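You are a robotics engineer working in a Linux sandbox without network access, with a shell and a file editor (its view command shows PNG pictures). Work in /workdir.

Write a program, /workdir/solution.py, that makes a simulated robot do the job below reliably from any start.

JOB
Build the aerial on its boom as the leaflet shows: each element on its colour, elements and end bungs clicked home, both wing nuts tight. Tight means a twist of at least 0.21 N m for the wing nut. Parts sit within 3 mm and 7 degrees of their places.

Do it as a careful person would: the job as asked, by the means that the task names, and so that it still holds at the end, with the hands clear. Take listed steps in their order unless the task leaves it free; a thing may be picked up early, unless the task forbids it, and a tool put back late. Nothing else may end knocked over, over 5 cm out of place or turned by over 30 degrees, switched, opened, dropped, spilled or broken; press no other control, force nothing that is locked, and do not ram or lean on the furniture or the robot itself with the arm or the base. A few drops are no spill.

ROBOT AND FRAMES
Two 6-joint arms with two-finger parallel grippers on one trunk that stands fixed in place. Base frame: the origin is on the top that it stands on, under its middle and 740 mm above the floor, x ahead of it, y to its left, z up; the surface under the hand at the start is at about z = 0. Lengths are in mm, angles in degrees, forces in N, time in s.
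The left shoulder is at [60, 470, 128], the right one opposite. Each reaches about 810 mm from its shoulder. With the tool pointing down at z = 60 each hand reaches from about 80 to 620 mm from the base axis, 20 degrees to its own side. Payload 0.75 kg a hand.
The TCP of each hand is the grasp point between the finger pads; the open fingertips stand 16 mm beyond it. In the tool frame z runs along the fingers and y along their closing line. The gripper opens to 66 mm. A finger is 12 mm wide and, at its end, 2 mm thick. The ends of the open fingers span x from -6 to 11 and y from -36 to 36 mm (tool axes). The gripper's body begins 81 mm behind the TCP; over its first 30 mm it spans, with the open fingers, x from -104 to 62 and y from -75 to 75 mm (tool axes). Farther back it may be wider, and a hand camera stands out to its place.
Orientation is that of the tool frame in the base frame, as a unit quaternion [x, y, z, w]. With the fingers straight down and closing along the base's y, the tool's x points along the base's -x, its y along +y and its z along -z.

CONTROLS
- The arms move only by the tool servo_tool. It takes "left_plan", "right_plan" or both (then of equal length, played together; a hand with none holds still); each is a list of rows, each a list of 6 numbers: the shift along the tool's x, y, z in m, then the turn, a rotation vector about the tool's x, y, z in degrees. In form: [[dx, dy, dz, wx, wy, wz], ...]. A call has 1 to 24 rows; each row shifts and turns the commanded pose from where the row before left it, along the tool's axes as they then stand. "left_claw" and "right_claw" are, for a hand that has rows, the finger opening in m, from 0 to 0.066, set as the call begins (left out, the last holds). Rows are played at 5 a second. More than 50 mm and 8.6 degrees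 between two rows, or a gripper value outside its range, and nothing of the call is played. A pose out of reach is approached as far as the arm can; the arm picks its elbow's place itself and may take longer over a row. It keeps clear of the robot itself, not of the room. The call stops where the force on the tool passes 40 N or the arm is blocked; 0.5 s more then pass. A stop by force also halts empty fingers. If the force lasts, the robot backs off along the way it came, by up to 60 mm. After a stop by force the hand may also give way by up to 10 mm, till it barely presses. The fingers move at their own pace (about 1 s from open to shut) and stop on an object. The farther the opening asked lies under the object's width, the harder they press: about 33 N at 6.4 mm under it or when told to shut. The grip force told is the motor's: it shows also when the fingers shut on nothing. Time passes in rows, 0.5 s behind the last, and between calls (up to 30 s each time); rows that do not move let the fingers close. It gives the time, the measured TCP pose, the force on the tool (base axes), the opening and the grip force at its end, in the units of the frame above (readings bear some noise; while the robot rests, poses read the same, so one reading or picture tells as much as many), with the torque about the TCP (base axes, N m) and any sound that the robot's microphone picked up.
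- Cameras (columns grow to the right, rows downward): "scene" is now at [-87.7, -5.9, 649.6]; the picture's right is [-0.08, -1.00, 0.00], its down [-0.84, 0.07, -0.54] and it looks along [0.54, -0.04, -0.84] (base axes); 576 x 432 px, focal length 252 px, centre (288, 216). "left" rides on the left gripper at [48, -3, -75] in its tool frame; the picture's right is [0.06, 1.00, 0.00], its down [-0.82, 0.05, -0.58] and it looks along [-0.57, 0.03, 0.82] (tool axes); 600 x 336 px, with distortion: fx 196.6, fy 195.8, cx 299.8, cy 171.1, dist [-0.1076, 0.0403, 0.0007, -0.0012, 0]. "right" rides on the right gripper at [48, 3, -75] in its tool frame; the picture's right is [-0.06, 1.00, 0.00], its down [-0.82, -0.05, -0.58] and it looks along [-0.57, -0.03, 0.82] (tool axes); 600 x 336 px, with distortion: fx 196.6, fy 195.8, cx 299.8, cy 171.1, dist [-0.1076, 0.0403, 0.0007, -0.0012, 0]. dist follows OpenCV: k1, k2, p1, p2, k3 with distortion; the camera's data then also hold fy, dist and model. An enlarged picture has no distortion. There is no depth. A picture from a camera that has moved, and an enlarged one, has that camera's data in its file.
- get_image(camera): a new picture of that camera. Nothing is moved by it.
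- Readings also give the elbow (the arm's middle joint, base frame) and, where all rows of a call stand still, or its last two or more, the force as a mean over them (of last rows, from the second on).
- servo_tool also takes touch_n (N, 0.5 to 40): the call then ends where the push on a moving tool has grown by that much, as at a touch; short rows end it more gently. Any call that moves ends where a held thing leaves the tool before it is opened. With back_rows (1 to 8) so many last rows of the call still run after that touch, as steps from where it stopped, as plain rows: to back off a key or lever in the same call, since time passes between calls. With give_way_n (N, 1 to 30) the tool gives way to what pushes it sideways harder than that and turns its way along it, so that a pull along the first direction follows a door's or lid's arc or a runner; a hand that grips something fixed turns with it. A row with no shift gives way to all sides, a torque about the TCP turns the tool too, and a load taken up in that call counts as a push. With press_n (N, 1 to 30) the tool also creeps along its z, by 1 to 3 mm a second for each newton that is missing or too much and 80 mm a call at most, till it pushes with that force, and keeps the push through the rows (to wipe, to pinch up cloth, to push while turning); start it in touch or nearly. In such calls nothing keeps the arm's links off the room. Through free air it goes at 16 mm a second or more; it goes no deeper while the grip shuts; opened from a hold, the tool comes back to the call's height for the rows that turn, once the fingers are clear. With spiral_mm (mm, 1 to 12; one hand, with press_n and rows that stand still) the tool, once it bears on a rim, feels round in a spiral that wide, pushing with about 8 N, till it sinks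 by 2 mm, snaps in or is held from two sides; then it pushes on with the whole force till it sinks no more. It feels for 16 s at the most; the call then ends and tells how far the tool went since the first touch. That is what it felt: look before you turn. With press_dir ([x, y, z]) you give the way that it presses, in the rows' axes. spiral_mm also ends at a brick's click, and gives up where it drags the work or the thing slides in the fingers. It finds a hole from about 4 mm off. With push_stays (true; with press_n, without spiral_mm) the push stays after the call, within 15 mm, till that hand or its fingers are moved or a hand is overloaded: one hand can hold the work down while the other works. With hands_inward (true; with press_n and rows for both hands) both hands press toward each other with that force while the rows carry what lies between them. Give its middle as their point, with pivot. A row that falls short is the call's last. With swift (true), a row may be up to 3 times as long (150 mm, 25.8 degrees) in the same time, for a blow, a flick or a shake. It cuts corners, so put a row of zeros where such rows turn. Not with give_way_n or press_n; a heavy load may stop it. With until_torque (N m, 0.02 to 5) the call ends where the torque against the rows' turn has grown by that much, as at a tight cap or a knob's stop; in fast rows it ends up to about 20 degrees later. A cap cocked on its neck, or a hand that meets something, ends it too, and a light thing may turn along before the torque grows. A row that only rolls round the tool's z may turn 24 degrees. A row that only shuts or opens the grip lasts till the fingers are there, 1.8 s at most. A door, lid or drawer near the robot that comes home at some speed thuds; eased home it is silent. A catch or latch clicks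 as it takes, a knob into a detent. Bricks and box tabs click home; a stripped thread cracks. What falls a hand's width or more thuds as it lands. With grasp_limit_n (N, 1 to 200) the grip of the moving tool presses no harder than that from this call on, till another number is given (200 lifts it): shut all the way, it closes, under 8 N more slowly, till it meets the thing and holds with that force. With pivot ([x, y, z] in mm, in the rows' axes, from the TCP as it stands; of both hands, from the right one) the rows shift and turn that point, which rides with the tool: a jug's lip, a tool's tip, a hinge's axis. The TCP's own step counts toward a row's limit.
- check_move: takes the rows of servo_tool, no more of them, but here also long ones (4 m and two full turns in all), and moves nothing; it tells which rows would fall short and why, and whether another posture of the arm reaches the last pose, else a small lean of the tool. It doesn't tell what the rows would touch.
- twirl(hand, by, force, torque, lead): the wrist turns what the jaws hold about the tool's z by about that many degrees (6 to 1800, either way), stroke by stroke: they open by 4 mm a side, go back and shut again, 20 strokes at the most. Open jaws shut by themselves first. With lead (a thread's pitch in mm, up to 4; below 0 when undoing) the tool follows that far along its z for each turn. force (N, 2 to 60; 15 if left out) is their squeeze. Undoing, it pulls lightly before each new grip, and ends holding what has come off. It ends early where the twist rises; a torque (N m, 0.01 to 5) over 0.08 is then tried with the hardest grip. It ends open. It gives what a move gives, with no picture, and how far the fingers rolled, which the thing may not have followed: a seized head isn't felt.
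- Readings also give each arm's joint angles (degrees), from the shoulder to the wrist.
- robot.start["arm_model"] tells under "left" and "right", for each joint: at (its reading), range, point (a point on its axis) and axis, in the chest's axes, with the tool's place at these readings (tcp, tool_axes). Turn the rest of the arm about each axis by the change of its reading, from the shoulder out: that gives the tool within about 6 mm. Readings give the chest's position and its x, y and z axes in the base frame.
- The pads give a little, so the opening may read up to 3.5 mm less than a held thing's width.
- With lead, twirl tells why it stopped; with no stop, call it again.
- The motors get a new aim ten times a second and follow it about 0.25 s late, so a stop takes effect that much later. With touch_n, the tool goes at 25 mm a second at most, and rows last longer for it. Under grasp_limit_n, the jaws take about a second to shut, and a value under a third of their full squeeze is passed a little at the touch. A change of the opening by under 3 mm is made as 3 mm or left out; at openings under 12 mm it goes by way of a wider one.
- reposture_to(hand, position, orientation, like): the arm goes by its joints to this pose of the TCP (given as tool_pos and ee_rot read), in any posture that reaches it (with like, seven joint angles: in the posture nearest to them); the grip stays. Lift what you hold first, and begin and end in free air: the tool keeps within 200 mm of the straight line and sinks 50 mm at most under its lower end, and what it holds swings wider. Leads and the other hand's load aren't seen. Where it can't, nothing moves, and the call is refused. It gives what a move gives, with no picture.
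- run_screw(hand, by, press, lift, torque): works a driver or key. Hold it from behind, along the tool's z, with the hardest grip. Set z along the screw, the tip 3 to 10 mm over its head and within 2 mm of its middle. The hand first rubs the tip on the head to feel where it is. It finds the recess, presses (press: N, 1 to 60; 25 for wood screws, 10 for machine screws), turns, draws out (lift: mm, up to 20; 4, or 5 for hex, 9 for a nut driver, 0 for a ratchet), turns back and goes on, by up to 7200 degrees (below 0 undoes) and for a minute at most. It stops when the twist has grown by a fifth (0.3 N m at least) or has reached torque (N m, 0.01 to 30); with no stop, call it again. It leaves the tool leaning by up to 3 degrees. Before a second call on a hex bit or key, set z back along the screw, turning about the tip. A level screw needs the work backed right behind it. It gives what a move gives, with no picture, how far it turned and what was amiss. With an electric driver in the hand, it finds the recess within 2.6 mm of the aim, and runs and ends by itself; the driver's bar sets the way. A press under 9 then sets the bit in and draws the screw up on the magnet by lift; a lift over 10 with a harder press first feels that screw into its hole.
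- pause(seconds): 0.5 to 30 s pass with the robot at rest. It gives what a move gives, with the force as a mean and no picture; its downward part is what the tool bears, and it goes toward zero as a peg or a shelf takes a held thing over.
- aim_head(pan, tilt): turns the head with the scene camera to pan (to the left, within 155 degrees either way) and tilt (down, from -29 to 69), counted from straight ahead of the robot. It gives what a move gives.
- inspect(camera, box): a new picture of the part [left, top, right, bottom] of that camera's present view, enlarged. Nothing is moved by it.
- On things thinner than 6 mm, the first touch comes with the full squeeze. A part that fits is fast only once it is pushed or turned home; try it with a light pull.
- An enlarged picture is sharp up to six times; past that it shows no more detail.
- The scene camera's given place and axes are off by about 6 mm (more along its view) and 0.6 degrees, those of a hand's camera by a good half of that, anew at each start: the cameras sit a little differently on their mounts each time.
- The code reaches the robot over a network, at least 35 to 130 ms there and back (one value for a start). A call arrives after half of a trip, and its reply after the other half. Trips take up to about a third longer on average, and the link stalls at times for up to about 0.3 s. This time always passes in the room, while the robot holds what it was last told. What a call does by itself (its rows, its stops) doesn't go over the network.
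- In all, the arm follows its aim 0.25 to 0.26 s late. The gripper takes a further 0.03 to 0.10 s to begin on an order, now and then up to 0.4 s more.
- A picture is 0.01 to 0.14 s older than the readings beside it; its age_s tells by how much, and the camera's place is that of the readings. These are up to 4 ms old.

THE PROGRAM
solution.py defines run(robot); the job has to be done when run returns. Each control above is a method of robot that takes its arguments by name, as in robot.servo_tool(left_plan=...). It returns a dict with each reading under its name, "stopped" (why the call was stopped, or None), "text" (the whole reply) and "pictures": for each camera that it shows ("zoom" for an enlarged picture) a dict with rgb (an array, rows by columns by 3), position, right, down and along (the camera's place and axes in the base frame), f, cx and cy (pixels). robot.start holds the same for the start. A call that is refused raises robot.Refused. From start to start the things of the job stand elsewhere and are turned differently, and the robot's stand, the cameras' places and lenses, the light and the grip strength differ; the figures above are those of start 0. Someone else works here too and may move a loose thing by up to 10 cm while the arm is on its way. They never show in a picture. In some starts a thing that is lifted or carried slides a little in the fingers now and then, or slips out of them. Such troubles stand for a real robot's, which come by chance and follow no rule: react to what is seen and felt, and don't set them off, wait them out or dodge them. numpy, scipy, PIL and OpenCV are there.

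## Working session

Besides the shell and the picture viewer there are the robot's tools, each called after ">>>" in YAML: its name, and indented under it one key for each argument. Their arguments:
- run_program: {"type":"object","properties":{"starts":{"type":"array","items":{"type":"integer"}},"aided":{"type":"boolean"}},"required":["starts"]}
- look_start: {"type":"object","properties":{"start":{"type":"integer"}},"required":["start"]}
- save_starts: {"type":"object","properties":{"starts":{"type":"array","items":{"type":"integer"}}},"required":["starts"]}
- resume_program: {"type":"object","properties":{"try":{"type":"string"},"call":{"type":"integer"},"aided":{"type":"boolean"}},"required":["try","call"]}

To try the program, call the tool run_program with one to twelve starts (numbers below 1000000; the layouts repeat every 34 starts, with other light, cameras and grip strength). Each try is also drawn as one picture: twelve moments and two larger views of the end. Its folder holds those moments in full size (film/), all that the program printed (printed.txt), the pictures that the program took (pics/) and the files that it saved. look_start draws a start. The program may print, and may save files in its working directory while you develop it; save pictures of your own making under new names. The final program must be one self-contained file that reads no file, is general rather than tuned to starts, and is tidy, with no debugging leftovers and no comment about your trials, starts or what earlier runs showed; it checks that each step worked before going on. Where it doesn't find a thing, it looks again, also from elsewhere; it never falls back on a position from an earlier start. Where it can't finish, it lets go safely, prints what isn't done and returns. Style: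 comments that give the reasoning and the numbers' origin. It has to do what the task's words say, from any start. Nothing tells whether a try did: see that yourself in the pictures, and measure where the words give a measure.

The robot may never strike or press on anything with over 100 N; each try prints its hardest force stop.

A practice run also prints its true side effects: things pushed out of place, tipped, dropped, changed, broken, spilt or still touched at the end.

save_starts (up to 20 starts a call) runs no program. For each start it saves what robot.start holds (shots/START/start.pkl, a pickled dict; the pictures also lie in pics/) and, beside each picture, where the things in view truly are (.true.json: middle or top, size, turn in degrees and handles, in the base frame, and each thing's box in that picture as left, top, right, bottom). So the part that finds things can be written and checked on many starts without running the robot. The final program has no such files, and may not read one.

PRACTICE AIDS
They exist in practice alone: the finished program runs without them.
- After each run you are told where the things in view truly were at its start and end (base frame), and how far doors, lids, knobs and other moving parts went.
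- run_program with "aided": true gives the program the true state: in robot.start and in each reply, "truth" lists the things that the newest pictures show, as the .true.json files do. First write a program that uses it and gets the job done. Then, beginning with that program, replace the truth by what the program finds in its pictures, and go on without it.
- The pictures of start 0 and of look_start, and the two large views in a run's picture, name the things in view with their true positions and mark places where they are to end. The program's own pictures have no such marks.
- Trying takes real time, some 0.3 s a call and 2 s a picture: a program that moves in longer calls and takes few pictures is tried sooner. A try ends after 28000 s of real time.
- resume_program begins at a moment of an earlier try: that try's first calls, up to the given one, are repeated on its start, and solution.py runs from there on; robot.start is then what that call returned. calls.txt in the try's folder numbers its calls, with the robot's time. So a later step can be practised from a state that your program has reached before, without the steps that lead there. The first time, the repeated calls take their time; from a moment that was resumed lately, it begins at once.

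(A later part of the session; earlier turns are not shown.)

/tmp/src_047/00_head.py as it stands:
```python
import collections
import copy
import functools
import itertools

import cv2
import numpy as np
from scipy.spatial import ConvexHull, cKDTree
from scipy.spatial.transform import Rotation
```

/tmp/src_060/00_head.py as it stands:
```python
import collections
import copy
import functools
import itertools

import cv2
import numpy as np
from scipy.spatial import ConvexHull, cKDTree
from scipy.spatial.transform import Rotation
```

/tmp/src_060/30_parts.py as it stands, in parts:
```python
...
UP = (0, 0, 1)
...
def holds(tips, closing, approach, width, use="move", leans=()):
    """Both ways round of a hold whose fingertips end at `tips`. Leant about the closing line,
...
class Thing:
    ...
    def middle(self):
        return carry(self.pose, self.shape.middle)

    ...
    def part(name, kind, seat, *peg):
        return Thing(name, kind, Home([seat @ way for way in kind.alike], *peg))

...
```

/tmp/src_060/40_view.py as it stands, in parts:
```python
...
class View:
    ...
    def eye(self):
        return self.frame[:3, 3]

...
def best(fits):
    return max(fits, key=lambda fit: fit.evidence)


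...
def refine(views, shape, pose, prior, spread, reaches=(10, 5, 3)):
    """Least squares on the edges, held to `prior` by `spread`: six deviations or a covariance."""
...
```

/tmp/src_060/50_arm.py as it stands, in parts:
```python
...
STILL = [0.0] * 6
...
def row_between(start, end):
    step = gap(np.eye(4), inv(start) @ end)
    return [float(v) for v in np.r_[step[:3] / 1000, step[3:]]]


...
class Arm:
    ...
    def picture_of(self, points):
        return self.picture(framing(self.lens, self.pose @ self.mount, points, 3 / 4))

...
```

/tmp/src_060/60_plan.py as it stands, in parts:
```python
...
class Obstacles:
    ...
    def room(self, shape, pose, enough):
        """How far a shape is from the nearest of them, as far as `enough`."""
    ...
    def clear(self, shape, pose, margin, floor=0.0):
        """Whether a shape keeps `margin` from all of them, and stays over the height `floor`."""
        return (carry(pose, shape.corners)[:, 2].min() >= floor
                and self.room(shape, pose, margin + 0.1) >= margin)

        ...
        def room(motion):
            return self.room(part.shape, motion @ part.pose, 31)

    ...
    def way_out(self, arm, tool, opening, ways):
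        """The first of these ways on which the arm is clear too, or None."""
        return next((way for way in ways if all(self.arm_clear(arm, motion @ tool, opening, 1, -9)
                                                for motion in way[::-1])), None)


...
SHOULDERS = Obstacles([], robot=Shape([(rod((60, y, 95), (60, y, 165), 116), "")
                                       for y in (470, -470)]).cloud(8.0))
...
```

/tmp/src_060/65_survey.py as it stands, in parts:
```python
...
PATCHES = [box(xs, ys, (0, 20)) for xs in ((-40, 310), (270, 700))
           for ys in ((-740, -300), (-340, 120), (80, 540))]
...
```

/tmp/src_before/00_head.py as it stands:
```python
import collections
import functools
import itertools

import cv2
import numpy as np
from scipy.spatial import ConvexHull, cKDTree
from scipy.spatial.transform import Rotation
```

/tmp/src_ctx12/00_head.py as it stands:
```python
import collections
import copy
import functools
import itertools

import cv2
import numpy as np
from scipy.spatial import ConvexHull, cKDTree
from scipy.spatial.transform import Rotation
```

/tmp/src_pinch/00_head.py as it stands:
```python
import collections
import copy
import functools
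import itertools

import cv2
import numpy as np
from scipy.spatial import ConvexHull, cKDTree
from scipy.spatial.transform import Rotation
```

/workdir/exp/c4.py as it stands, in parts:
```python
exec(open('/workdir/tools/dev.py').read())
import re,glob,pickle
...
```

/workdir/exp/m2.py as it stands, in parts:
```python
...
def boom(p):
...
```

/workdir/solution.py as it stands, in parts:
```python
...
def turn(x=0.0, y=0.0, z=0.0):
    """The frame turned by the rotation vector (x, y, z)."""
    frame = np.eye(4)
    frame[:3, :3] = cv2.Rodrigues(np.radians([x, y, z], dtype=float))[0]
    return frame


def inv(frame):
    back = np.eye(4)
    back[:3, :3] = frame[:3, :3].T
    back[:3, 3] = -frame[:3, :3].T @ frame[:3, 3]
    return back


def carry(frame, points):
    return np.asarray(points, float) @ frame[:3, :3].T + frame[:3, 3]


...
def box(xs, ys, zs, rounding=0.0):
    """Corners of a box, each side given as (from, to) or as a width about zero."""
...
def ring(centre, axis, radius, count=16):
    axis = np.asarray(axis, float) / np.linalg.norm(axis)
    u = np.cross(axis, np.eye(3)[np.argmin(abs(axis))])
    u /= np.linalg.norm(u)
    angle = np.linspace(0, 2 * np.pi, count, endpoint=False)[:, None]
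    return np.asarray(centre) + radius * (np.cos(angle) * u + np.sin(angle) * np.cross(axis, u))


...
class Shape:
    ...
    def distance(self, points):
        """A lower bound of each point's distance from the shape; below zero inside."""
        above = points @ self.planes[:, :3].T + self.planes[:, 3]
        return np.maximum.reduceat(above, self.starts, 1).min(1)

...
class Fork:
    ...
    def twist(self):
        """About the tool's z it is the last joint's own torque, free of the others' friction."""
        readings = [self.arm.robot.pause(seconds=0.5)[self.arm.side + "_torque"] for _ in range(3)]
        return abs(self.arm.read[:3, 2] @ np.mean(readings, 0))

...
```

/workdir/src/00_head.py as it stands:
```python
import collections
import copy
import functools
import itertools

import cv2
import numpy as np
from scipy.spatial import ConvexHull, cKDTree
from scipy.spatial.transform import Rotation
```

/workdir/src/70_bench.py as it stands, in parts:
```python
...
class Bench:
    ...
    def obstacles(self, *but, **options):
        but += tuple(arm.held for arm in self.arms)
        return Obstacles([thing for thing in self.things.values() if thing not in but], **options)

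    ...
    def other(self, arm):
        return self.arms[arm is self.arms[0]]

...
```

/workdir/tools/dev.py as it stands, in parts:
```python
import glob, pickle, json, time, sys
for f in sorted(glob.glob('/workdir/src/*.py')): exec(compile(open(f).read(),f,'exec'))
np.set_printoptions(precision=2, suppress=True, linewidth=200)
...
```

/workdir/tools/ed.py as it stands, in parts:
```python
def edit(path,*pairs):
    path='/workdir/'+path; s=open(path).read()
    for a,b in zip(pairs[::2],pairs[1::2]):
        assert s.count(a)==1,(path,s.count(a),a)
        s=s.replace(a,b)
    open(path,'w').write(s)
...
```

```bash
cd /workdir; sed -n 135,400p src/60_plan.py; cat src/65_survey.py
```

```text
        grid = np.array(list(itertools.product(range(110, 501, 30), range(-500, 401, 30), [10.0])))
        room = self.around.tree.query(grid)[0]
        cost = (np.linalg.norm(grid - self.part.middle, axis=1)
                + 0.5 * np.linalg.norm(grid - goal[:3, 3], axis=1) - 4 * np.minimum(room, 90))
        turned = np.array([turn(z=yaw) @ rest for yaw in range(0, 360, 30) for rest in rests])
        spots = [shift(*grid[k, :2]) for k in np.argsort(cost) if room[k] > 35]
        self.places, self.known = (np.array(spots)[:, None] @ turned).reshape(-1, 4, 4), {}

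    def reach(self, number):
        """For each place, and each way round of the part, whether this grip is handy there."""
        if number not in self.known:
            arm, hold = self.grips[number]
            tools = self.places[:, None] @ (np.array(self.part.kind.alike) @ hold.tool)
            handy = tools[..., 2, 2] < -0.6
            handy[handy] = leeway(arm.joints_for(tools[handy])) > 10
            self.known[number] = handy
        return self.known[number]

    def pose_for(self, number, k):
        """The part's pose at place k as this grip sees it; None if something is in the way."""
        arm, hold = self.grips[number]
        for way in np.flatnonzero(self.reach(number)[k]):
            pose = self.places[k] @ self.part.kind.alike[way]
            if self.around.can_take(arm, pose @ hold.tool, hold, self.margin + 4):
                return pose
            self.reach(number)[k, way] = False
        return None

    def meeting(self, number, onward):
        """Where this grip can put the part down for one of the grips `onward` to take it."""
        shape = self.part.shape
        # A tall part has to leave room for what is carried past it, too.
        margin = 45 if shape.high[2] > 40 and self.later else 15
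        either = np.any([self.reach(other).any(1) for other in onward], 0)
        for k in np.flatnonzero(self.reach(number).any(1) & either)[:600]:
            if all(self.around.clear(shape, raised(self.places[k], z), margin, -1)
                   for z in (0, 20, 40)):
                pose = self.pose_for(number, k)
                if pose is not None and any(self.pose_for(o, k) is not None for o in onward):
                    return pose
        return None

    def takings(self, pose, margin, dragging=False):
        """The grips that can take the part at this pose, the least strained first. One that has
        failed twice is passed over."""
        found = []
        for (number, (arm, hold)), way in itertools.product(enumerate(self.grips),
                                                           self.part.kind.alike):
            tool = pose @ way @ hold.tool
            if (tool[2, 2] < -0.6 and (hold.use == "drag") == dragging
                    and self.part.tries[arm, id(hold)] < 2):
                lift = headroom(tool, hold.width + PLAY)
                if lift < 2.5 and self.obstacles.can_take(arm, raised(tool, lift), hold, margin):
                    ease = min(leeway(arm.joints_for(tool)), 25) - 100 * (hold.use == "free")
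                    found.append((20 * lift - ease, number, pose @ way))
        return [taking[1:] for taking in sorted(found, key=lambda taking: taking[0])]

    def liftable(self, number, pose):
        arm, hold = self.grips[number]
        self.ways, ways = itertools.tee(self.ways)
        return self.obstacles.way_out(arm, pose @ hold.tool, hold.width, ways) is not None

    def next_move(self, goal, can_mount):
        """Searches back from the grips that can mount the part, one putting-down at a time."""
        takings = self.takings(self.part.pose, self.margin)
        onward = [number for number, (arm, hold) in enumerate(self.grips)
                  if hold.use == "mount" and can_mount(arm, inv(hold.tool))]
        for number, pose in takings:
            if number in onward and not self.later and self.liftable(number, pose):
                return Move(*self.grips[number], pose, None)
        self.lay_out(goal, self.part.kind.lays)
        reached = set(onward)
        while takings and onward:
            for number, pose in takings:
                put = self.meeting(number, onward)
                if put is not None and self.liftable(number, pose):
                    return Move(*self.grips[number], pose, put)
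            onward = [number for number, (_, hold) in enumerate(self.grips)
                      if hold.use in ("mount", "move") and number not in reached
                      and self.meeting(number, onward) is not None]
            reached.update(onward)
        return self.drag() if reached and self.margin < 3 else None

    def drag(self):
        """A move along the table, to where a hand has ample room to take the part."""
        ways = itertools.islice(self.obstacles.ways_out(self.part, lifting=False), 150)
        onward = (way for way in ways if self.takings(way[-1] @ self.part.pose, 12))
        for number, pose in self.takings(self.part.pose, self.margin, dragging=True):
            (arm, hold), (onward, ways) = self.grips[number], itertools.tee(onward)
            way = self.obstacles.way_out(arm, pose @ hold.tool, hold.width, itertools.islice(ways, 20))
            if way is not None:
                return Move(arm, hold, pose, way[-1] @ pose, way)
        return None

    def place_for_held(self, arm):
        """Where the held part can be laid on a face, or else just be lowered as it hangs."""
        kind, held = self.part.kind, len(self.grips)
        onward = [number for number, (_, hold) in enumerate(self.grips)
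                  if hold.use in ("mount", "move")]
        self.grips.append((arm, Hold(inv(arm.grip), arm.width, "move")))
        self.lay_out(self.part.pose, kind.lays)
        place = self.meeting(held, onward)
        if place is None:
            hanging = kind.on_table(DOWN @ arm.grip)
            lift = headroom(hanging @ inv(arm.grip), arm.width + PLAY)
            self.lay_out(self.part.pose, [raised(hanging, lift)])
            place = self.meeting(held, [held])
        return place


# ---------------------------------------------------------------------------------------------
# Searching: patches of colour tell where a part may be, its edges whether and how it lies there
# ---------------------------------------------------------------------------------------------

# log(red / green) and log(blue / green), less those of the table. Taken so, they stay within
# 0.1 whatever the light and the camera, except that glare takes them up to 40% toward grey.
HUES = {"table": (0, 0), "grey": (-0.15, 0.17), "yellow": (0.03, -0.85), "orange": (0.39, -0.47),
        "red": (0.87, 0.08), "green": (-0.8, -0.34), "blue": (-0.52, 0.73)}
HUE_OF = {"brass": "yellow", "steel": "grey", "white": "grey", "black": "grey"}
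# What the arms can reach of the table, in patches that each make a picture of 1 mm a pixel.
PATCHES = [box(xs, ys, (0, 20)) for xs in ((-40, 310), (270, 700))
           for ys in ((-740, -300), (-340, 120), (80, 540))]
TABLE_GRID = np.array(list(itertools.product(range(0, 701, 10), range(-620, 461, 10), [0.0])))


def paint_masks(view):
    """For each paint, which pixels have it."""
    logs = np.log(cv2.GaussianBlur(view.rgb.astype(np.float32), (0, 0), 1) + 8)
    tones = np.dstack([logs[..., 0] - logs[..., 1], logs[..., 2] - logs[..., 1], logs.mean(2)])
    columns, rows = view.project(TABLE_GRID[view.shows(TABLE_GRID)]).astype(int).T
    tones -= np.median(tones[rows, columns], 0) if len(rows) else tones     # no table, no hues
    hues = np.array(list(HUES.values()), np.float32)
    paled = np.vstack([hues[:2], 0.7 * hues[2:] + 0.3 * hues[1]])
    nearest = np.argmin([((tones[..., :2] - hue) ** 2).sum(2) for hue in (*hues, *paled)], 0)
    masks = {hue: nearest % len(hues) == k for k, hue in enumerate(HUES)}
    masks.update({paint: masks[hue] for paint, hue in HUE_OF.items()})
    masks.update(white=masks["grey"] & (tones[..., 2] > 0.1),
                 black=masks["grey"] & (tones[..., 2] < -0.4))
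    return {paint: mask.astype(np.float32) for paint, mask in masks.items()}


def patches_of(views, paint, height=10.0):
    """Places where a paint fills most of a square of 11 mm amid the table, the fullest first."""
    found = []
    for view in views:
        view.masks = view.masks or paint_masks(view)
        side = max(3, round(11 * view.scale(view.on_plane(view.size / 2, height))))
        full = cv2.GaussianBlur(cv2.blur(view.masks[paint], (side, side)), (0, 0), side / 3)
        amid = cv2.blur(view.masks["table"], (7 * side, 7 * side)) > 0.25
        peak = full >= cv2.dilate(full, np.ones((2 * side, 2 * side)))
        rows, columns = np.nonzero(peak & amid & (full > 0.35))
        points = view.on_plane(np.column_stack([columns, rows]), height)
        shown = view.shows(points, border=side)
        found += zip(full[rows, columns][shown], points[shown])
    kept = []
    for _, point in sorted(found, key=lambda patch: -patch[0]):
        within = any(((point > patch.min(0)) & (point < patch.max(0)))[:2].all() for patch in PATCHES)
        if (within and ROBOT_FEET.distance(np.array([(*point[:2], 5)]))[0] > 0
                and all(np.linalg.norm(point - other) > 14 for other in kept)):
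            kept.append(point)
    return kept


def painted_share(views, part, pose):
    """How much of the part's main solid, were it at this pose, has the hue it should have.

    None if less than half of it would be in sight."""
    points, paint, samples = carry(pose, part.kind.core), part.shape.paints[0], []
    for view in views:
        view.masks = view.masks or paint_masks(view)
        columns, rows = view.project(points[view.shows(points)]).astype(int).T
        samples.append(view.masks[HUE_OF.get(paint, paint)][rows, columns])
    samples = max(samples, key=len)
    return samples.mean() if len(samples) > len(points) / 2 else None


def recognise(view, part, point, reach=5):
    """Tries a part in every way it can rest, with its main solid where a patch was seen."""
    kind, guesses = part.kind, []
    step = np.clip(np.degrees(7 / kind.shape.radius), 4, 15)      # 7 mm at its ends
    for rest in part.rests:
        span = 360 / (len(kind.alike) if abs(rest[2, 2]) > 0.9 else 1)
        for yaw in np.arange(0, span, step):
            pose = turn(z=yaw) @ rest
            body = carry(pose, kind.core.mean(0))
            at = view.on_plane(view.project(point), body[2])
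            guesses.append(shift(*at - body) @ pose)
    reach += 0.4 * np.ptp(kind.core, axis=0).max()
    fit = locate([view], part.shape, guesses, reach, part.spread, keep=8 + len(guesses) // 100,
                 restarts=0)
    # With its turn known, a second look sorts out the near ties between parallel edges.
    again = locate([view], part.shape, [fit.pose if part.fallen else laid_flat(fit.pose, kind)], 14,
                   part.spread, restarts=2 * (fit.support > 0.25))
    return best([fit, again])


def laid_flat(pose, kind=None):
    """The nearest pose that rests on the table."""
    rests = [np.eye(4)] if kind is None else [r @ way for r in kind.rests for way in kind.alike]
    rest = max(rests, key=lambda rest: rest[2, :3] @ pose[2, :3])
    about = pose[:3, :3] @ rest[:3, :3].T
    flat = turn(z=np.degrees(np.arctan2(about[1, 0] - about[0, 1], about[0, 0] + about[1, 1]))) @ rest
    middle = np.zeros(3) if kind is None else kind.shape.middle
    return shift(*(carry(pose, middle) - carry(flat, middle))[:2]) @ flat


class Head:
    """The scene camera. `error` is how it sits on its mount, which the boom shows."""

    def __init__(self, robot):
        self.robot, self.error, self.lens = robot, np.eye(4), None

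    def aim(self, pan, tilt):
        self.robot.aim_head(pan=pan, tilt=tilt)
        self.lens = self.robot.get_image(camera="scene")["pictures"]["scene"]

    def picture_of(self, points):
        box = framing(self.lens, View(self.lens).frame @ self.error, points)
        view = View(self.robot.inspect(camera="scene", box=box)["pictures"]["zoom"])
        view.frame = view.frame @ self.error
        view.blockers = [(ROBOT_FEET, np.eye(4), 0.0)]
        return view


def find_boom(head, views, stand):
    """The pose of the boom in its cradle, found by the row of its bands."""
    colours = ("red", "yellow", "green", "blue")
    rows = []
    for points in itertools.product(*(patches_of(views, c, 41.0)[:5] for c in colours)):
        run = points[-1] - points[0]
        pose = shift(*points[0][:2]) @ turn(z=np.degrees(np.arctan2(run[1], run[0])))
        pose = pose @ shift(-BANDS["red"])
        misses = carry(pose, [(BANDS[c], 0, 41) for c in colours]) - points
        rows.append((np.linalg.norm(misses, axis=1).max(), pose))
    miss, pose = min(rows, key=lambda row: row[0], default=(np.inf, None))
    if miss > 15:
        return None
    view = head.picture_of(carry(pose, box(540, 120, (0, 90))))
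    # The boom lies anywhere on the table; the camera is off by 6 mm and 0.6 degrees.
    lever = leverage(carry(pose, stand.middle) - view.eye)
    spread = (lever @ np.diag(np.square((6, 6, 8, .6, .6, .6))) @ lever.T
              + np.diag(np.square((10, 10, 0, 0, 0, 3))))
    guesses = [pose @ shift(70) @ turn(z=yaw) @ shift(-70) for yaw in np.arange(-4, 4.1, 1)]
    fit = locate([view], stand, guesses, 10, spread)
    debug_view(view, [(stand, fit.pose)], 'stand %.2f' % fit.support); print('stand', fit.support, gap(laid_flat(fit.pose), fit.pose)) #DBG
    if fit.support < 0.35:
        return None
    correction = inv(view.frame) @ laid_flat(fit.pose) @ inv(fit.pose) @ view.frame
    head.error = head.error @ correction
    for other in views:
        other.frame = other.frame @ correction
    return laid_flat(fit.pose)


def find_leaflet(head, leaflet):
    """The leaflet is where its front would be white all along its foot, with table round that."""
    view = head.picture_of(box((380, 760), (-450, 350), (0, 280)))
    masks = paint_masks(view)
    poses = np.array([shift(x, y) @ turn(z=yaw) for x in range(440, 761, 10)
                      for y in range(-400, 301, 14) for yaw in range(-30, 31, 3)])
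    score = 0
    for paint, inset in (("white", 12), ("table", -12)):
        rim = [(y, inset) for y in range(-195, 196, 30)]
        rim += [(s * (210 - inset), z) for s in SIDES for z in range(15, 76, 15)]
        rim = np.array([(96 * (z / 265 - 1), y, z, 1) for y, z in rim])
        pixels = view.project((poses[:, :3] @ rim.T).transpose(0, 2, 1))
        columns, rows = np.clip(pixels, 0, view.size - 1).astype(int).T
        score = score + cv2.GaussianBlur(masks[paint], (0, 0), 3)[rows, columns].mean(0) / 2
    pose = poses[np.argmax(score)]
    fit = refine([view], leaflet.shape, pose, pose, (8, 8, 1, .2, .2, 2), (12, 6, 3))
    debug_view(view, [(leaflet.shape, fit.pose)], 'leaflet %.2f' % fit.support); print('leaflet', round(score.max(), 2), round(fit.support, 2), fit.pose[:2, 3], gap(pose, fit.pose)) #DBG
    return laid_flat(fit.pose) if score.max() > 0.7 else None


def search(camera, views, wanted, others):
    """Looks for the `wanted` parts among the patches that `others` don't account for."""
    known = [(thing.shape, thing.pose) for thing in others if thing.pose is not None]

    def accounted_for(point):
        return any(shape.hides(carry(inv(pose), [point]), carry(inv(pose), views[0].eye), 4.0)[0]
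                   for shape, pose in known)

    def on_table(point, radius):
        """Whether there is table all round; the clutter beyond its edge has shapes of any kind."""
        round_it = ring(point * (1, 1, 0), UP, radius, 32)
        round_it = round_it[[not accounted_for(other) for other in round_it]]
        view = max(views, key=lambda view: view.shows(round_it).sum())
        columns, rows = view.project(round_it[view.shows(round_it)]).astype(int).T
        return view.masks["table"][rows, columns].sum() >= 0.6 * len(rows)

    # A bit of a large part can look like a small one, and a bung like a wing nut.
    for part in sorted(wanted, key=lambda part: ("nut" in part.name, -part.shape.radius)):
        likeliest, top_score = None, 0.36       # true fits score over 0.45, chance ones under 0.3
        points = patches_of(views, part.shape.paints[0])
        if part.last_seen is not None:          # what is moved or dropped doesn't go far
            points.sort(key=lambda point: np.linalg.norm(point - part.last_seen))
        for point in points:
            if (accounted_for(point) or part.shape.radius < 40 and not on_table(point, 36)
                    or part.fallen and np.linalg.norm((point - part.last_seen)[:2]) > 220
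                    or any(np.linalg.norm(point - other) < 20 for other in part.mirages)):
                continue
            size = 2 * min(part.shape.radius + 15, 110)
            view = camera.picture_of(point + box(size, size, (-10, part.shape.high[2])))
            view.blockers += [(shape, pose, 1.5) for shape, pose in known]
            fit = recognise(view, part, point)
            score = fit.support * (painted_share([view], part, fit.pose) or 0)
            debug_view(view, [(part.shape, fit.pose)], '%s %.2f %.2f' % (part.name, fit.support, score)); print('  search', part.name, point[:2].round(), round(fit.support, 2), round(score, 2)) #DBG
            if score > top_score:
                likeliest, top_score = fit.pose, score
            if score > (0.45 if part.fallen else 0.55):
                break
        if likeliest is None:
            continue
        known.append((part.shape, likeliest))
        part.pose = likeliest
        if not part.fallen:                     # the table tells the depth better than the picture
            pixel = views[0].project(part.middle)
            part.pose = laid_flat(likeliest, part.kind)
            part.pose = shift(*views[0].on_plane(pixel, part.middle[2]) - part.middle) @ part.pose
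```

```bash
cd /workdir; cat > /tmp/doc.txt <<'E'
"""Builds the aerial on its boom, in the leaflet's order: two end bungs, five elements, the dipole,
the brass block, the rain cover, the reflector, and two wing nuts.

The scene camera finds the boom and the parts by their colours and edges. Each arm is calibrated
against the boom with its own camera. Before every move the table is surveyed again, as loose things
may have been moved. A part is turned over, handed on or put aside by way of the table till a hand
can mount it; that hand sights the peg, stud or boom end at close range.

Every step is checked: bungs and elements by their click, parts on a stud by how far they sink and
by a picture, wing nuts by their twist. A step that goes wrong raises Trouble, whereupon the hands
are cleared and the next move is planned from what is then seen.

Lengths are in mm, angles in degrees, forces in N and torques in N m.
"""

E
cat /tmp/doc.txt src/00_head.py > /tmp/h.py && mv /tmp/h.py src/00_head.py
cat > tools/final.py <<'E'
import glob,re
out=[]
for f in sorted(glob.glob('/workdir/src/*.py')):
    for l in open(f):
        if l.rstrip().endswith('#DBG'): continue
        out.append(l.replace('#REAL ',''))
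open('/workdir/solution.py','w').write(''.join(out))
print(len(out),'lines')
E
python3 tools/final.py; python3 -m py_compile solution.py; python3 -m pyflakes solution.py 2>&1 | head; grep -n "DBG\|debug\|print(" solution.py; awk 'length>100{print FILENAME":"FNR": "length}' solution.py | wc -l; for f in src/*.py; do awk '!/#DBG$/ && length>100{print FILENAME":"FNR":"$0}' $f; done
```

```text
2595 lines
python3.13: No module named pyflakes
2573:                print("Trying again:", trouble)
2583:                print("While clearing away:", trouble)
2592:        print("Stopped:", trouble)
2595:    print("Not done: " + ", ".join(left) if left else "The aerial is built.")
26
src/30_parts.py:145:    def __init__(self, shape, folds=1, rests=(turn(),), hold_lists=(), spacing=3.0, roll=0.0, lays=2):
src/30_parts.py:155:        """The pose, turned like this one, that touches the table with its middle over the origin."""
src/30_parts.py:264:        self.fallen |= self.shape.radius > 40 and carry(self.pose, self.shape.corners)[:, 2].min() > 15
src/40_view.py:57:            mixed = cv2.transform(image, np.array([[.33, .33, .33], [1.2, -1.2, 0], [.7, .7, -1.4]]))
src/40_view.py:97:        self.normals = tangent[:, ::-1] * [1, -1] / (np.linalg.norm(tangent, axis=1)[:, None] + 1e-9)
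src/40_view.py:187:                rates = np.hstack([by_shift, np.radians(np.cross(points - middle[:3, 3], by_shift))])
src/50_arm.py:94:        self.force = np.array(reply.get(self.side + "_mean force", reply[self.side + "_wrist_force"]))
src/50_arm.py:247:            fit = best(refine([view], fingers, guess, np.eye(4), (4, 4, 4, .3, .3, .3), (16, 8, 4, 3))
src/50_arm.py:261:        plans[arm.side + "_plan"] = [row_between(*pair) for pair in zip(poses, poses[1:])] + [STILL] * 3
src/60_plan.py:53:        if not (self.clear(hand, tool, margin, floor) and SHOULDERS.clear(hand, tool, margin, floor)):
src/60_plan.py:224:            way = self.obstacles.way_out(arm, pose @ hold.tool, hold.width, itertools.islice(ways, 20))
src/65_survey.py:49:        within = any(((point > patch.min(0)) & (point < patch.max(0)))[:2].all() for patch in PATCHES)
src/65_survey.py:94:    flat = turn(z=np.degrees(np.arctan2(about[1, 0] - about[0, 1], about[0, 0] + about[1, 1]))) @ rest
src/70_bench.py:139:        stiffness = np.diag(1 / np.square([1, 1, 1, 3, 3, 3, 9, 9, 4, .4, .4, .1, 1, 1, 1, .3, .3, .3]))
src/70_bench.py:163:            return view.joints, self.boom.pose @ inv(fit.pose) @ view.tool, weight * (fit.support > 0.4)
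src/70_bench.py:177:        for x, yaw, lean in itertools.product(range(-220, 221, 55), range(0, 360, 45), (0, 35, -35)):
src/70_bench.py:207:        """Finds a part on the table in this hand's picture and keeps its pose; False if it can't."""
src/80_fit.py:8:PECKS = [[0 * Z, *ring(0 * Z, UP, 1.2, 6)], [0 * Z, *ring(0 * Z, UP, 1.6, 8)], ring(0 * Z, UP, 2.6, 12)]
src/80_fit.py:99:        width, easiest, most = abs(carry(grip, part.shape.solids[0])[:, 1]).max() * 2, None, 1 + spare
src/80_fit.py:218:        choice = [hold for x in places for hold in holds((x, 0, height), Y, -Z, 15, leans=(15, -15))]
src/90_job.py:74:        view = self.head.picture_of(carry(place, box(*zip(part.shape.low - 15, part.shape.high + 15))))
src/90_job.py:169:        fixed = [thing for thing in self.things.values() if thing.seat is not None or not thing.home]
src/90_job.py:175:        things = [thing for thing in self.things.values() if thing is not part and thing not in without]
src/90_job.py:201:        places = np.array([part.middle, carry(self.boom.pose @ part.home.seats[0], part.shape.middle)])
src/90_job.py:204:        room = {other: other.shape.distance(carry(inv(other.pose), places)).min() for other in others}
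src/90_job.py:205:        others = sorted((other for other in others if room[other] < part.shape.radius + 150), key=room.get)
```

```bash
cd /workdir; cp -r src /tmp/src_pre_wrap; python3 tools/final.py; cp solution.py /tmp/pre_wrap.py; cat > /tmp/e.py <<'E'
import sys; sys.path.insert(0,'/workdir/tools')
from ed import *
edit('src/30_parts.py',
"hold_lists=(), spacing=3.0, roll=0.0, lays=2):","hold_lists=(), spacing=3.0, roll=0.0,\n                 lays=2):",
'"""The pose, turned like this one, that touches the table with its middle over the origin."""','"""The pose, turned like this one, that lies on the table, its middle over the origin."""',
"        self.fallen |= self.shape.radius > 40 and carry(self.pose, self.shape.corners)[:, 2].min() > 15",
"        self.fallen |= (self.shape.radius > 40\n                        and carry(self.pose, self.shape.corners)[:, 2].min() > 15)")
edit('src/40_view.py',
"mixed = cv2.transform(image, np.array([[.33, .33, .33], [1.2, -1.2, 0], [.7, .7, -1.4]]))",
"mixed = cv2.transform(image,\n                                  np.array([[.33, .33, .33], [1.2, -1.2, 0], [.7, .7, -1.4]]))",
"self.normals = tangent[:, ::-1] * [1, -1] / (np.linalg.norm(tangent, axis=1)[:, None] + 1e-9)",
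"self.normals = (tangent[:, ::-1] * [1, -1]\n                        / (np.linalg.norm(tangent, axis=1)[:, None] + 1e-9))",
"rates = np.hstack([by_shift, np.radians(np.cross(points - middle[:3, 3], by_shift))])",
"rates = np.hstack([by_shift,\n                                   np.radians(np.cross(points - middle[:3, 3], by_shift))])")
edit('src/50_arm.py',
'np.array(reply.get(self.side + "_mean force", reply[self.side + "_wrist_force"]))',
'np.array(reply.get(self.side + "_mean force",\n                                        reply[self.side + "_wrist_force"]))',
"""fit = best(refine([view], fingers, guess, np.eye(4), (4, 4, 4, .3, .3, .3), (16, 8, 4, 3))
                       for guess in guesses)""",
"""fit = best(refine([view], fingers, guess, np.eye(4), (4, 4, 4, .3, .3, .3),
                              (16, 8, 4, 3)) for guess in guesses)""",
'plans[arm.side + "_plan"] = [row_between(*pair) for pair in zip(poses, poses[1:])] + [STILL] * 3',
'plans[arm.side + "_plan"] = ([row_between(*pair) for pair in zip(poses, poses[1:])]\n                                     + [STILL] * 3)')
edit('src/60_plan.py',
"if not (self.clear(hand, tool, margin, floor) and SHOULDERS.clear(hand, tool, margin, floor)):",
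"if not (self.clear(hand, tool, margin, floor)\n                and SHOULDERS.clear(hand, tool, margin, floor)):",
"way = self.obstacles.way_out(arm, pose @ hold.tool, hold.width, itertools.islice(ways, 20))",
"way = self.obstacles.way_out(arm, pose @ hold.tool, hold.width,\n                                         itertools.islice(ways, 20))")
edit('src/65_survey.py',
"within = any(((point > patch.min(0)) & (point < patch.max(0)))[:2].all() for patch in PATCHES)",
"within = any(((point > patch.min(0)) & (point < patch.max(0)))[:2].all()\n                     for patch in PATCHES)",
"flat = turn(z=np.degrees(np.arctan2(about[1, 0] - about[0, 1], about[0, 0] + about[1, 1]))) @ rest",
"flat = turn(z=np.degrees(np.arctan2(about[1, 0] - about[0, 1],\n                                        about[0, 0] + about[1, 1]))) @ rest")
edit('src/70_bench.py',
"stiffness = np.diag(1 / np.square([1, 1, 1, 3, 3, 3, 9, 9, 4, .4, .4, .1, 1, 1, 1, .3, .3, .3]))",
"stiffness = np.diag(1 / np.square([1, 1, 1, 3, 3, 3,            # the joints' zeros\n                                           9, 9, 4, .4, .4, .1,         # the shoulder's frame\n                                           1, 1, 1, .3, .3, .3]))       # the tool's frame",
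"return view.joints, self.boom.pose @ inv(fit.pose) @ view.tool, weight * (fit.support > 0.4)",
"return (view.joints, self.boom.pose @ inv(fit.pose) @ view.tool,\n                    weight * (fit.support > 0.4))",
"itertools.product(range(-220, 221, 55), range(0, 360, 45), (0, 35, -35)):",
"itertools.product(range(-220, 221, 55), range(0, 360, 45),\n                                              (0, 35, -35)):",
'''"""Finds a part on the table in this hand's picture and keeps its pose; False if it can't."""''',
'''"""Finds a part on the table in this hand's picture and keeps its pose, or gives False."""''')
edit('src/80_fit.py',
"[0 * Z, *ring(0 * Z, UP, 1.6, 8)], ring(0 * Z, UP, 2.6, 12)]","[0 * Z, *ring(0 * Z, UP, 1.6, 8)],\n         ring(0 * Z, UP, 2.6, 12)]",
"width, easiest, most = abs(carry(grip, part.shape.solids[0])[:, 1]).max() * 2, None, 1 + spare",
"width = abs(carry(grip, part.shape.solids[0])[:, 1]).max() * 2\n        easiest, most = None, 1 + spare",
"choice = [hold for x in places for hold in holds((x, 0, height), Y, -Z, 15, leans=(15, -15))]",
"choice = [hold for x in places\n                  for hold in holds((x, 0, height), Y, -Z, 15, leans=(15, -15))]")
edit('src/90_job.py',
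"        view = self.head.picture_of(carry(place, box(*zip(part.shape.low - 15, part.shape.high + 15))))",
"        around = box(*zip(part.shape.low - 15, part.shape.high + 15))\n        view = self.head.picture_of(carry(place, around))",
"fixed = [thing for thing in self.things.values() if thing.seat is not None or not thing.home]",
"fixed = [thing for thing in self.things.values()\n                 if thing.seat is not None or not thing.home]",
"things = [thing for thing in self.things.values() if thing is not part and thing not in without]",
"things = [thing for thing in self.things.values()\n                  if thing is not part and thing not in without]",
"places = np.array([part.middle, carry(self.boom.pose @ part.home.seats[0], part.shape.middle)])",
"places = np.array([part.middle,\n                           carry(self.boom.pose @ part.home.seats[0], part.shape.middle)])",
"room = {other: other.shape.distance(carry(inv(other.pose), places)).min() for other in others}",
"room = {other: other.shape.distance(carry(inv(other.pose), places)).min()\n                for other in others}",
"others = sorted((other for other in others if room[other] < part.shape.radius + 150), key=room.get)",
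"others = sorted((other for other in others if room[other] < part.shape.radius + 150),\n                        key=room.get)")
E
python3 /tmp/e.py; python3 tools/final.py; awk 'length>100' solution.py | wc -l
cat > tools/lint.py <<'E'
import ast,builtins,collections,re
s=open('/workdir/solution.py').read(); t=ast.parse(s)
words=collections.Counter(re.findall(r'\w+',s))
for n in ast.walk(t):
    if isinstance(n,(ast.FunctionDef,ast.ClassDef)) and words[n.name]<2 and not n.name.startswith('__'): print('unused def',n.name)
stored={n.id for n in ast.walk(t) if isinstance(n,ast.Name) and isinstance(n.ctx,ast.Store)}|{a.arg for n in ast.walk(t) if isinstance(n,ast.arguments) for a in n.args+n.kwonlyargs+[x for x in (n.vararg,n.kwarg) if x]}|{n.name for n in ast.walk(t) if isinstance(n,(ast.FunctionDef,ast.ClassDef,ast.ExceptHandler))}|{(a.asname or a.name) for n in ast.walk(t) if isinstance(n,(ast.Import,ast.ImportFrom)) for a in n.names}
loaded={n.id for n in ast.walk(t) if isinstance(n,ast.Name) and isinstance(n.ctx,ast.Load)}
print('undefined',loaded-stored-set(dir(builtins)))
for f in ast.walk(t):
    if isinstance(f,ast.FunctionDef):
        st={n.id for n in ast.walk(f) if isinstance(n,ast.Name) and isinstance(n.ctx,ast.Store)}|{a.arg for a in f.args.args}
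        ld={n.id for n in ast.walk(f) if isinstance(n,ast.Name) and isinstance(n.ctx,ast.Load)}
        if st-ld-{'_','self'}: print('unused in',f.name,st-ld-{'_','self'})
print('unused globals',[n.id for a in t.body if isinstance(a,ast.Assign) for x in a.targets for n in ast.walk(x) if isinstance(n,ast.Name) and words[n.id]<2])
attrs=collections.Counter(n.attr for n in ast.walk(t) if isinstance(n,ast.Attribute) and isinstance(n.ctx,ast.Load))
print('unread attrs',{n.attr for n in ast.walk(t) if isinstance(n,ast.Attribute) and isinstance(n.ctx,ast.Store) and not attrs[n.attr]})
E
python3 tools/lint.py; grep -n -i "start [0-9]\|trial\|earlier run\|layout\|try \b" solution.py | grep -v "try:" | head; sed -n 60,150p src/40_view.py; sed -n 232,260p src/40_view.py
```

```text
2595 lines
2619 lines
0
undefined set()
unused globals []
unread attrs {'share'}
            gain = cv2.merge([1 / level] * 3 + [np.ones_like(level)])
            self.slopes[blur] = [cv2.Sobel(layers, cv2.CV_32F, *d, scale=blur / 8) * gain
                                 for d in ((1, 0), (0, 1))]
        return self.slopes[blur]


def framing(lens, camera, points, widest=1.0):
    """The box for the closest picture that takes in these points, five times enlarged at most."""
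    local = carry(inv(camera), points)
    flat = local[:, :2] / np.maximum(local[:, 2:], 20)
    squares = np.minimum((flat ** 2).sum(1, keepdims=True), 2.0)
    k1, k2 = lens.get("dist", (0, 0))[:2]
    flat = flat * (1 + k1 * squares + k2 * squares ** 2)
    size = np.array(lens["rgb"].shape[1::-1])
    pixels = np.clip(flat * lens["f"] + (lens["cx"], lens["cy"]), 0, size)
    half = size / 2 * np.clip((np.ptp(pixels, axis=0) / size).max(), 1 / 5, widest)
    centre = np.clip((pixels.min(0) + pixels.max(0)) / 2, half, size - half)
    return [int(round(edge)) for edge in np.r_[centre - half, centre + half]]


class Outline:
    """The points of a shape's edges that a view should show, with their normals in the picture."""

    def __init__(self, view, shape, pose, spacing=4.0, limit=600):
        eye = carry(inv(pose), view.eye)
        distance = max(np.linalg.norm(np.clip(eye, shape.low, shape.high) - eye), 40.0)
        edge, share = shape.edge_points(eye, spacing * distance / view.focal[0])
        a, b = shape.corners[shape.ends[edge]].transpose(1, 0, 2)
        points = a + share[:, None] * (b - a)
        keep = np.flatnonzero(view.shows(carry(pose, points)))
        stride = len(keep) // (2 * limit) + 1
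        keep = keep[::stride]
        keep = keep[~shape.hides(points[keep], eye)]
        self.view, self.edge, self.share, self.points = view, edge[keep], share[keep], points[keep]
        self.shape, self.pose, self.glossy = shape, pose, shape.glossy[self.edge]
        self.pixels = view.project(carry(pose, self.points))
        run = (b - a)[keep] / np.linalg.norm((b - a)[keep], axis=1)[:, None]
        tangent = view.project(carry(pose, self.points + 0.1 * run)) - self.pixels
        self.normals = (tangent[:, ::-1] * [1, -1]
                        / (np.linalg.norm(tangent, axis=1)[:, None] + 1e-9))
        # Edges that fall together in the picture, as those of a face seen edge on, count as one.
        crowd = cKDTree(self.pixels).query_ball_point(self.pixels, spacing / 2, return_length=True)
        self.counts, self.stride = 1 / crowd, stride

    def __len__(self):
        return len(self.points)

    def sureness(self):
        """How surely each point shows. A crease may lie between two faces that are lit alike,
        and from close by a rod mirrors the table out to its outline."""
        view, back = self.view, inv(self.pose)
        beside = np.vstack([self.pixels + 2 * side * self.normals for side in SIDES])
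        covered = self.shape.hides(carry(back, view.eye + 2000 * view.rays(beside)),
                                   carry(back, view.eye), 0.0)
        scale = view.scale(carry(self.pose, self.points.mean(0)))
        return (self.stride * self.counts * np.where(covered.reshape(2, -1).all(0), 0.4, 1.0)
                * np.where(self.glossy, min(1.0, scale ** -1.5), 1.0))

    def contrast(self, pixels, blur):
        """How strong an edge runs the way of each point's own, at a row of pixels for each point.

        Also how far to trust it: a rod's highlights look like edges, but its true outline is
        told from them by the change from brown to grey."""
        u, v = (np.ascontiguousarray(pixels[..., k], np.float32) for k in (0, 1))
        du, dv = (cv2.remap(g, u, v, cv2.INTER_LINEAR) for g in self.view.slope(blur))
        nu, nv = (self.normals[:, k, None, None].astype(np.float32) for k in (0, 1))
        across, along = du * nu + dv * nv, du * nv - dv * nu
        across, along, brown = (np.sqrt(np.einsum("ijk,ijk->ij", g, g))
                                for g in (across[..., :3], along[..., :3], across[..., 3:]))
        trust = np.where(self.glossy[:, None], 0.15 + 0.85 * edge_weight(1.5 * brown), 1.0)
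        return np.maximum(across - 1.5 * along, 0), trust

    def edges_near(self, reach, blur):
        """For each point the four strongest edges on its normal: their offsets and weights."""
        steps = np.arange(-reach - 1, reach + 2)
        line = self.pixels[:, None] + steps[:, None] * self.normals[:, None]
        profile, trust = self.contrast(line, blur)
        left, middle, right = profile[:, :-2], profile[:, 1:-1], profile[:, 2:]
        peaks = np.where((middle >= left) & (middle > right), middle, 0)
        offsets = steps[1:-1] + 0.5 * (left - right) / np.minimum(left - 2 * middle + right, -1e-6)
        weights = edge_weight(peaks) * trust[:, 1:-1]
        strongest = np.argsort(-weights, 1)[:, :4]
        return (np.take_along_axis(offsets, strongest, 1).clip(-reach, reach),
                np.take_along_axis(weights, strongest, 1))


def edge_weight(contrast):
    """0 for the grain of a picture (under 0.01), near 1 for any real border (over 0.06)."""
    return contrast ** 2 / (contrast ** 2 + 0.03 ** 2)


                           reaches) for pose in poses)

    slid = [found for guess in guesses for found in slide(view, shape, guess, reach, 3)]
    fit = best_of([pose for _, pose in sorted(slid, key=lambda found: -found[0])[:keep]],
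                  (16, 8, 4, 3) if close else (7, 5, 3, 2))
    # An edge may have caught on its neighbour; the true pose then lies a few mm to one side.
    for _ in range(restarts):
        level = min(guesses, key=lambda guess: apart(guess, fit.pose)[1]).copy() @ middle
        level[:3, 3] = carry(fit.pose, shape.middle)
        steps = ring((0, 0, 0), view.frame[:3, 2], 3.0, 6)
        other = best_of([shift(*step) @ fit.pose for step in steps] + [level @ inv(middle)],
                        (8, 4, 3) if close else (5, 3, 2))
        if not beats(other, fit, 0.03):
            break
        fit = other
    return fit
```

```bash
cd /workdir; cat > /tmp/e.py <<'E'
import sys; sys.path.insert(0,'/workdir/tools')
from ed import *
edit('src/40_view.py',
"""        self.view, self.edge, self.share, self.points = view, edge[keep], share[keep], points[keep]
        self.shape, self.pose, self.glossy = shape, pose, shape.glossy[self.edge]
""","""        self.view, self.shape, self.pose = view, shape, pose
        self.points, self.glossy = points[keep], shape.glossy[edge[keep]]
""")
E
python3 /tmp/e.py; grep -n "\.edge\b\|\.share\b" src/*.py; python3 tools/final.py; python3 tools/lint.py; tail -32 solution.py; python3 /tmp/t1.py | head -2; rm -rf /tmp/src_064; cp -r src /tmp/src_064; cp solution.py /tmp/final_064.py
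```

```text
2619 lines
undefined set()
unused globals []
unread attrs set()
            moves[part] += 1
            if moves[part] > 30 or troubles[part] > 9:
                raise Trouble("the %s can't be fitted" % part.name)
            try:
                if upset:
                    self.recover()
                upset = False
                self.advance(part)
            except (Trouble, self.robot.Refused, ValueError) as trouble:
                print("Trying again:", trouble)
                troubles[part] += 1
                upset = True

    def finish(self):
        """Leaves the hands empty and clear."""
        for step in (self.recover, *(functools.partial(self.park, arm) for arm in self.arms)):
            try:
                step()
            except (Trouble, self.robot.Refused, ValueError) as trouble:
                print("While clearing away:", trouble)


def run(robot):
    builder = Builder(robot)
    try:
        builder.find_bench()
        builder.build()
    except (Trouble, robot.Refused, ValueError) as trouble:
        print("Stopped:", trouble)
    builder.finish()
    left = [part.name for part in builder.undone()]
    print("Not done: " + ", ".join(left) if left else "The aerial is built.")
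239 plain 0.33 [ 0.56  3.81  0.57  0.02 -0.01 -0.04] 6.2 s
   lifted 0.55 [[-217.4, 11.9, 47.5], [214.3, 1.6, 36.0]] [ 8.87  1.41 -1.48] 4.1 s
```

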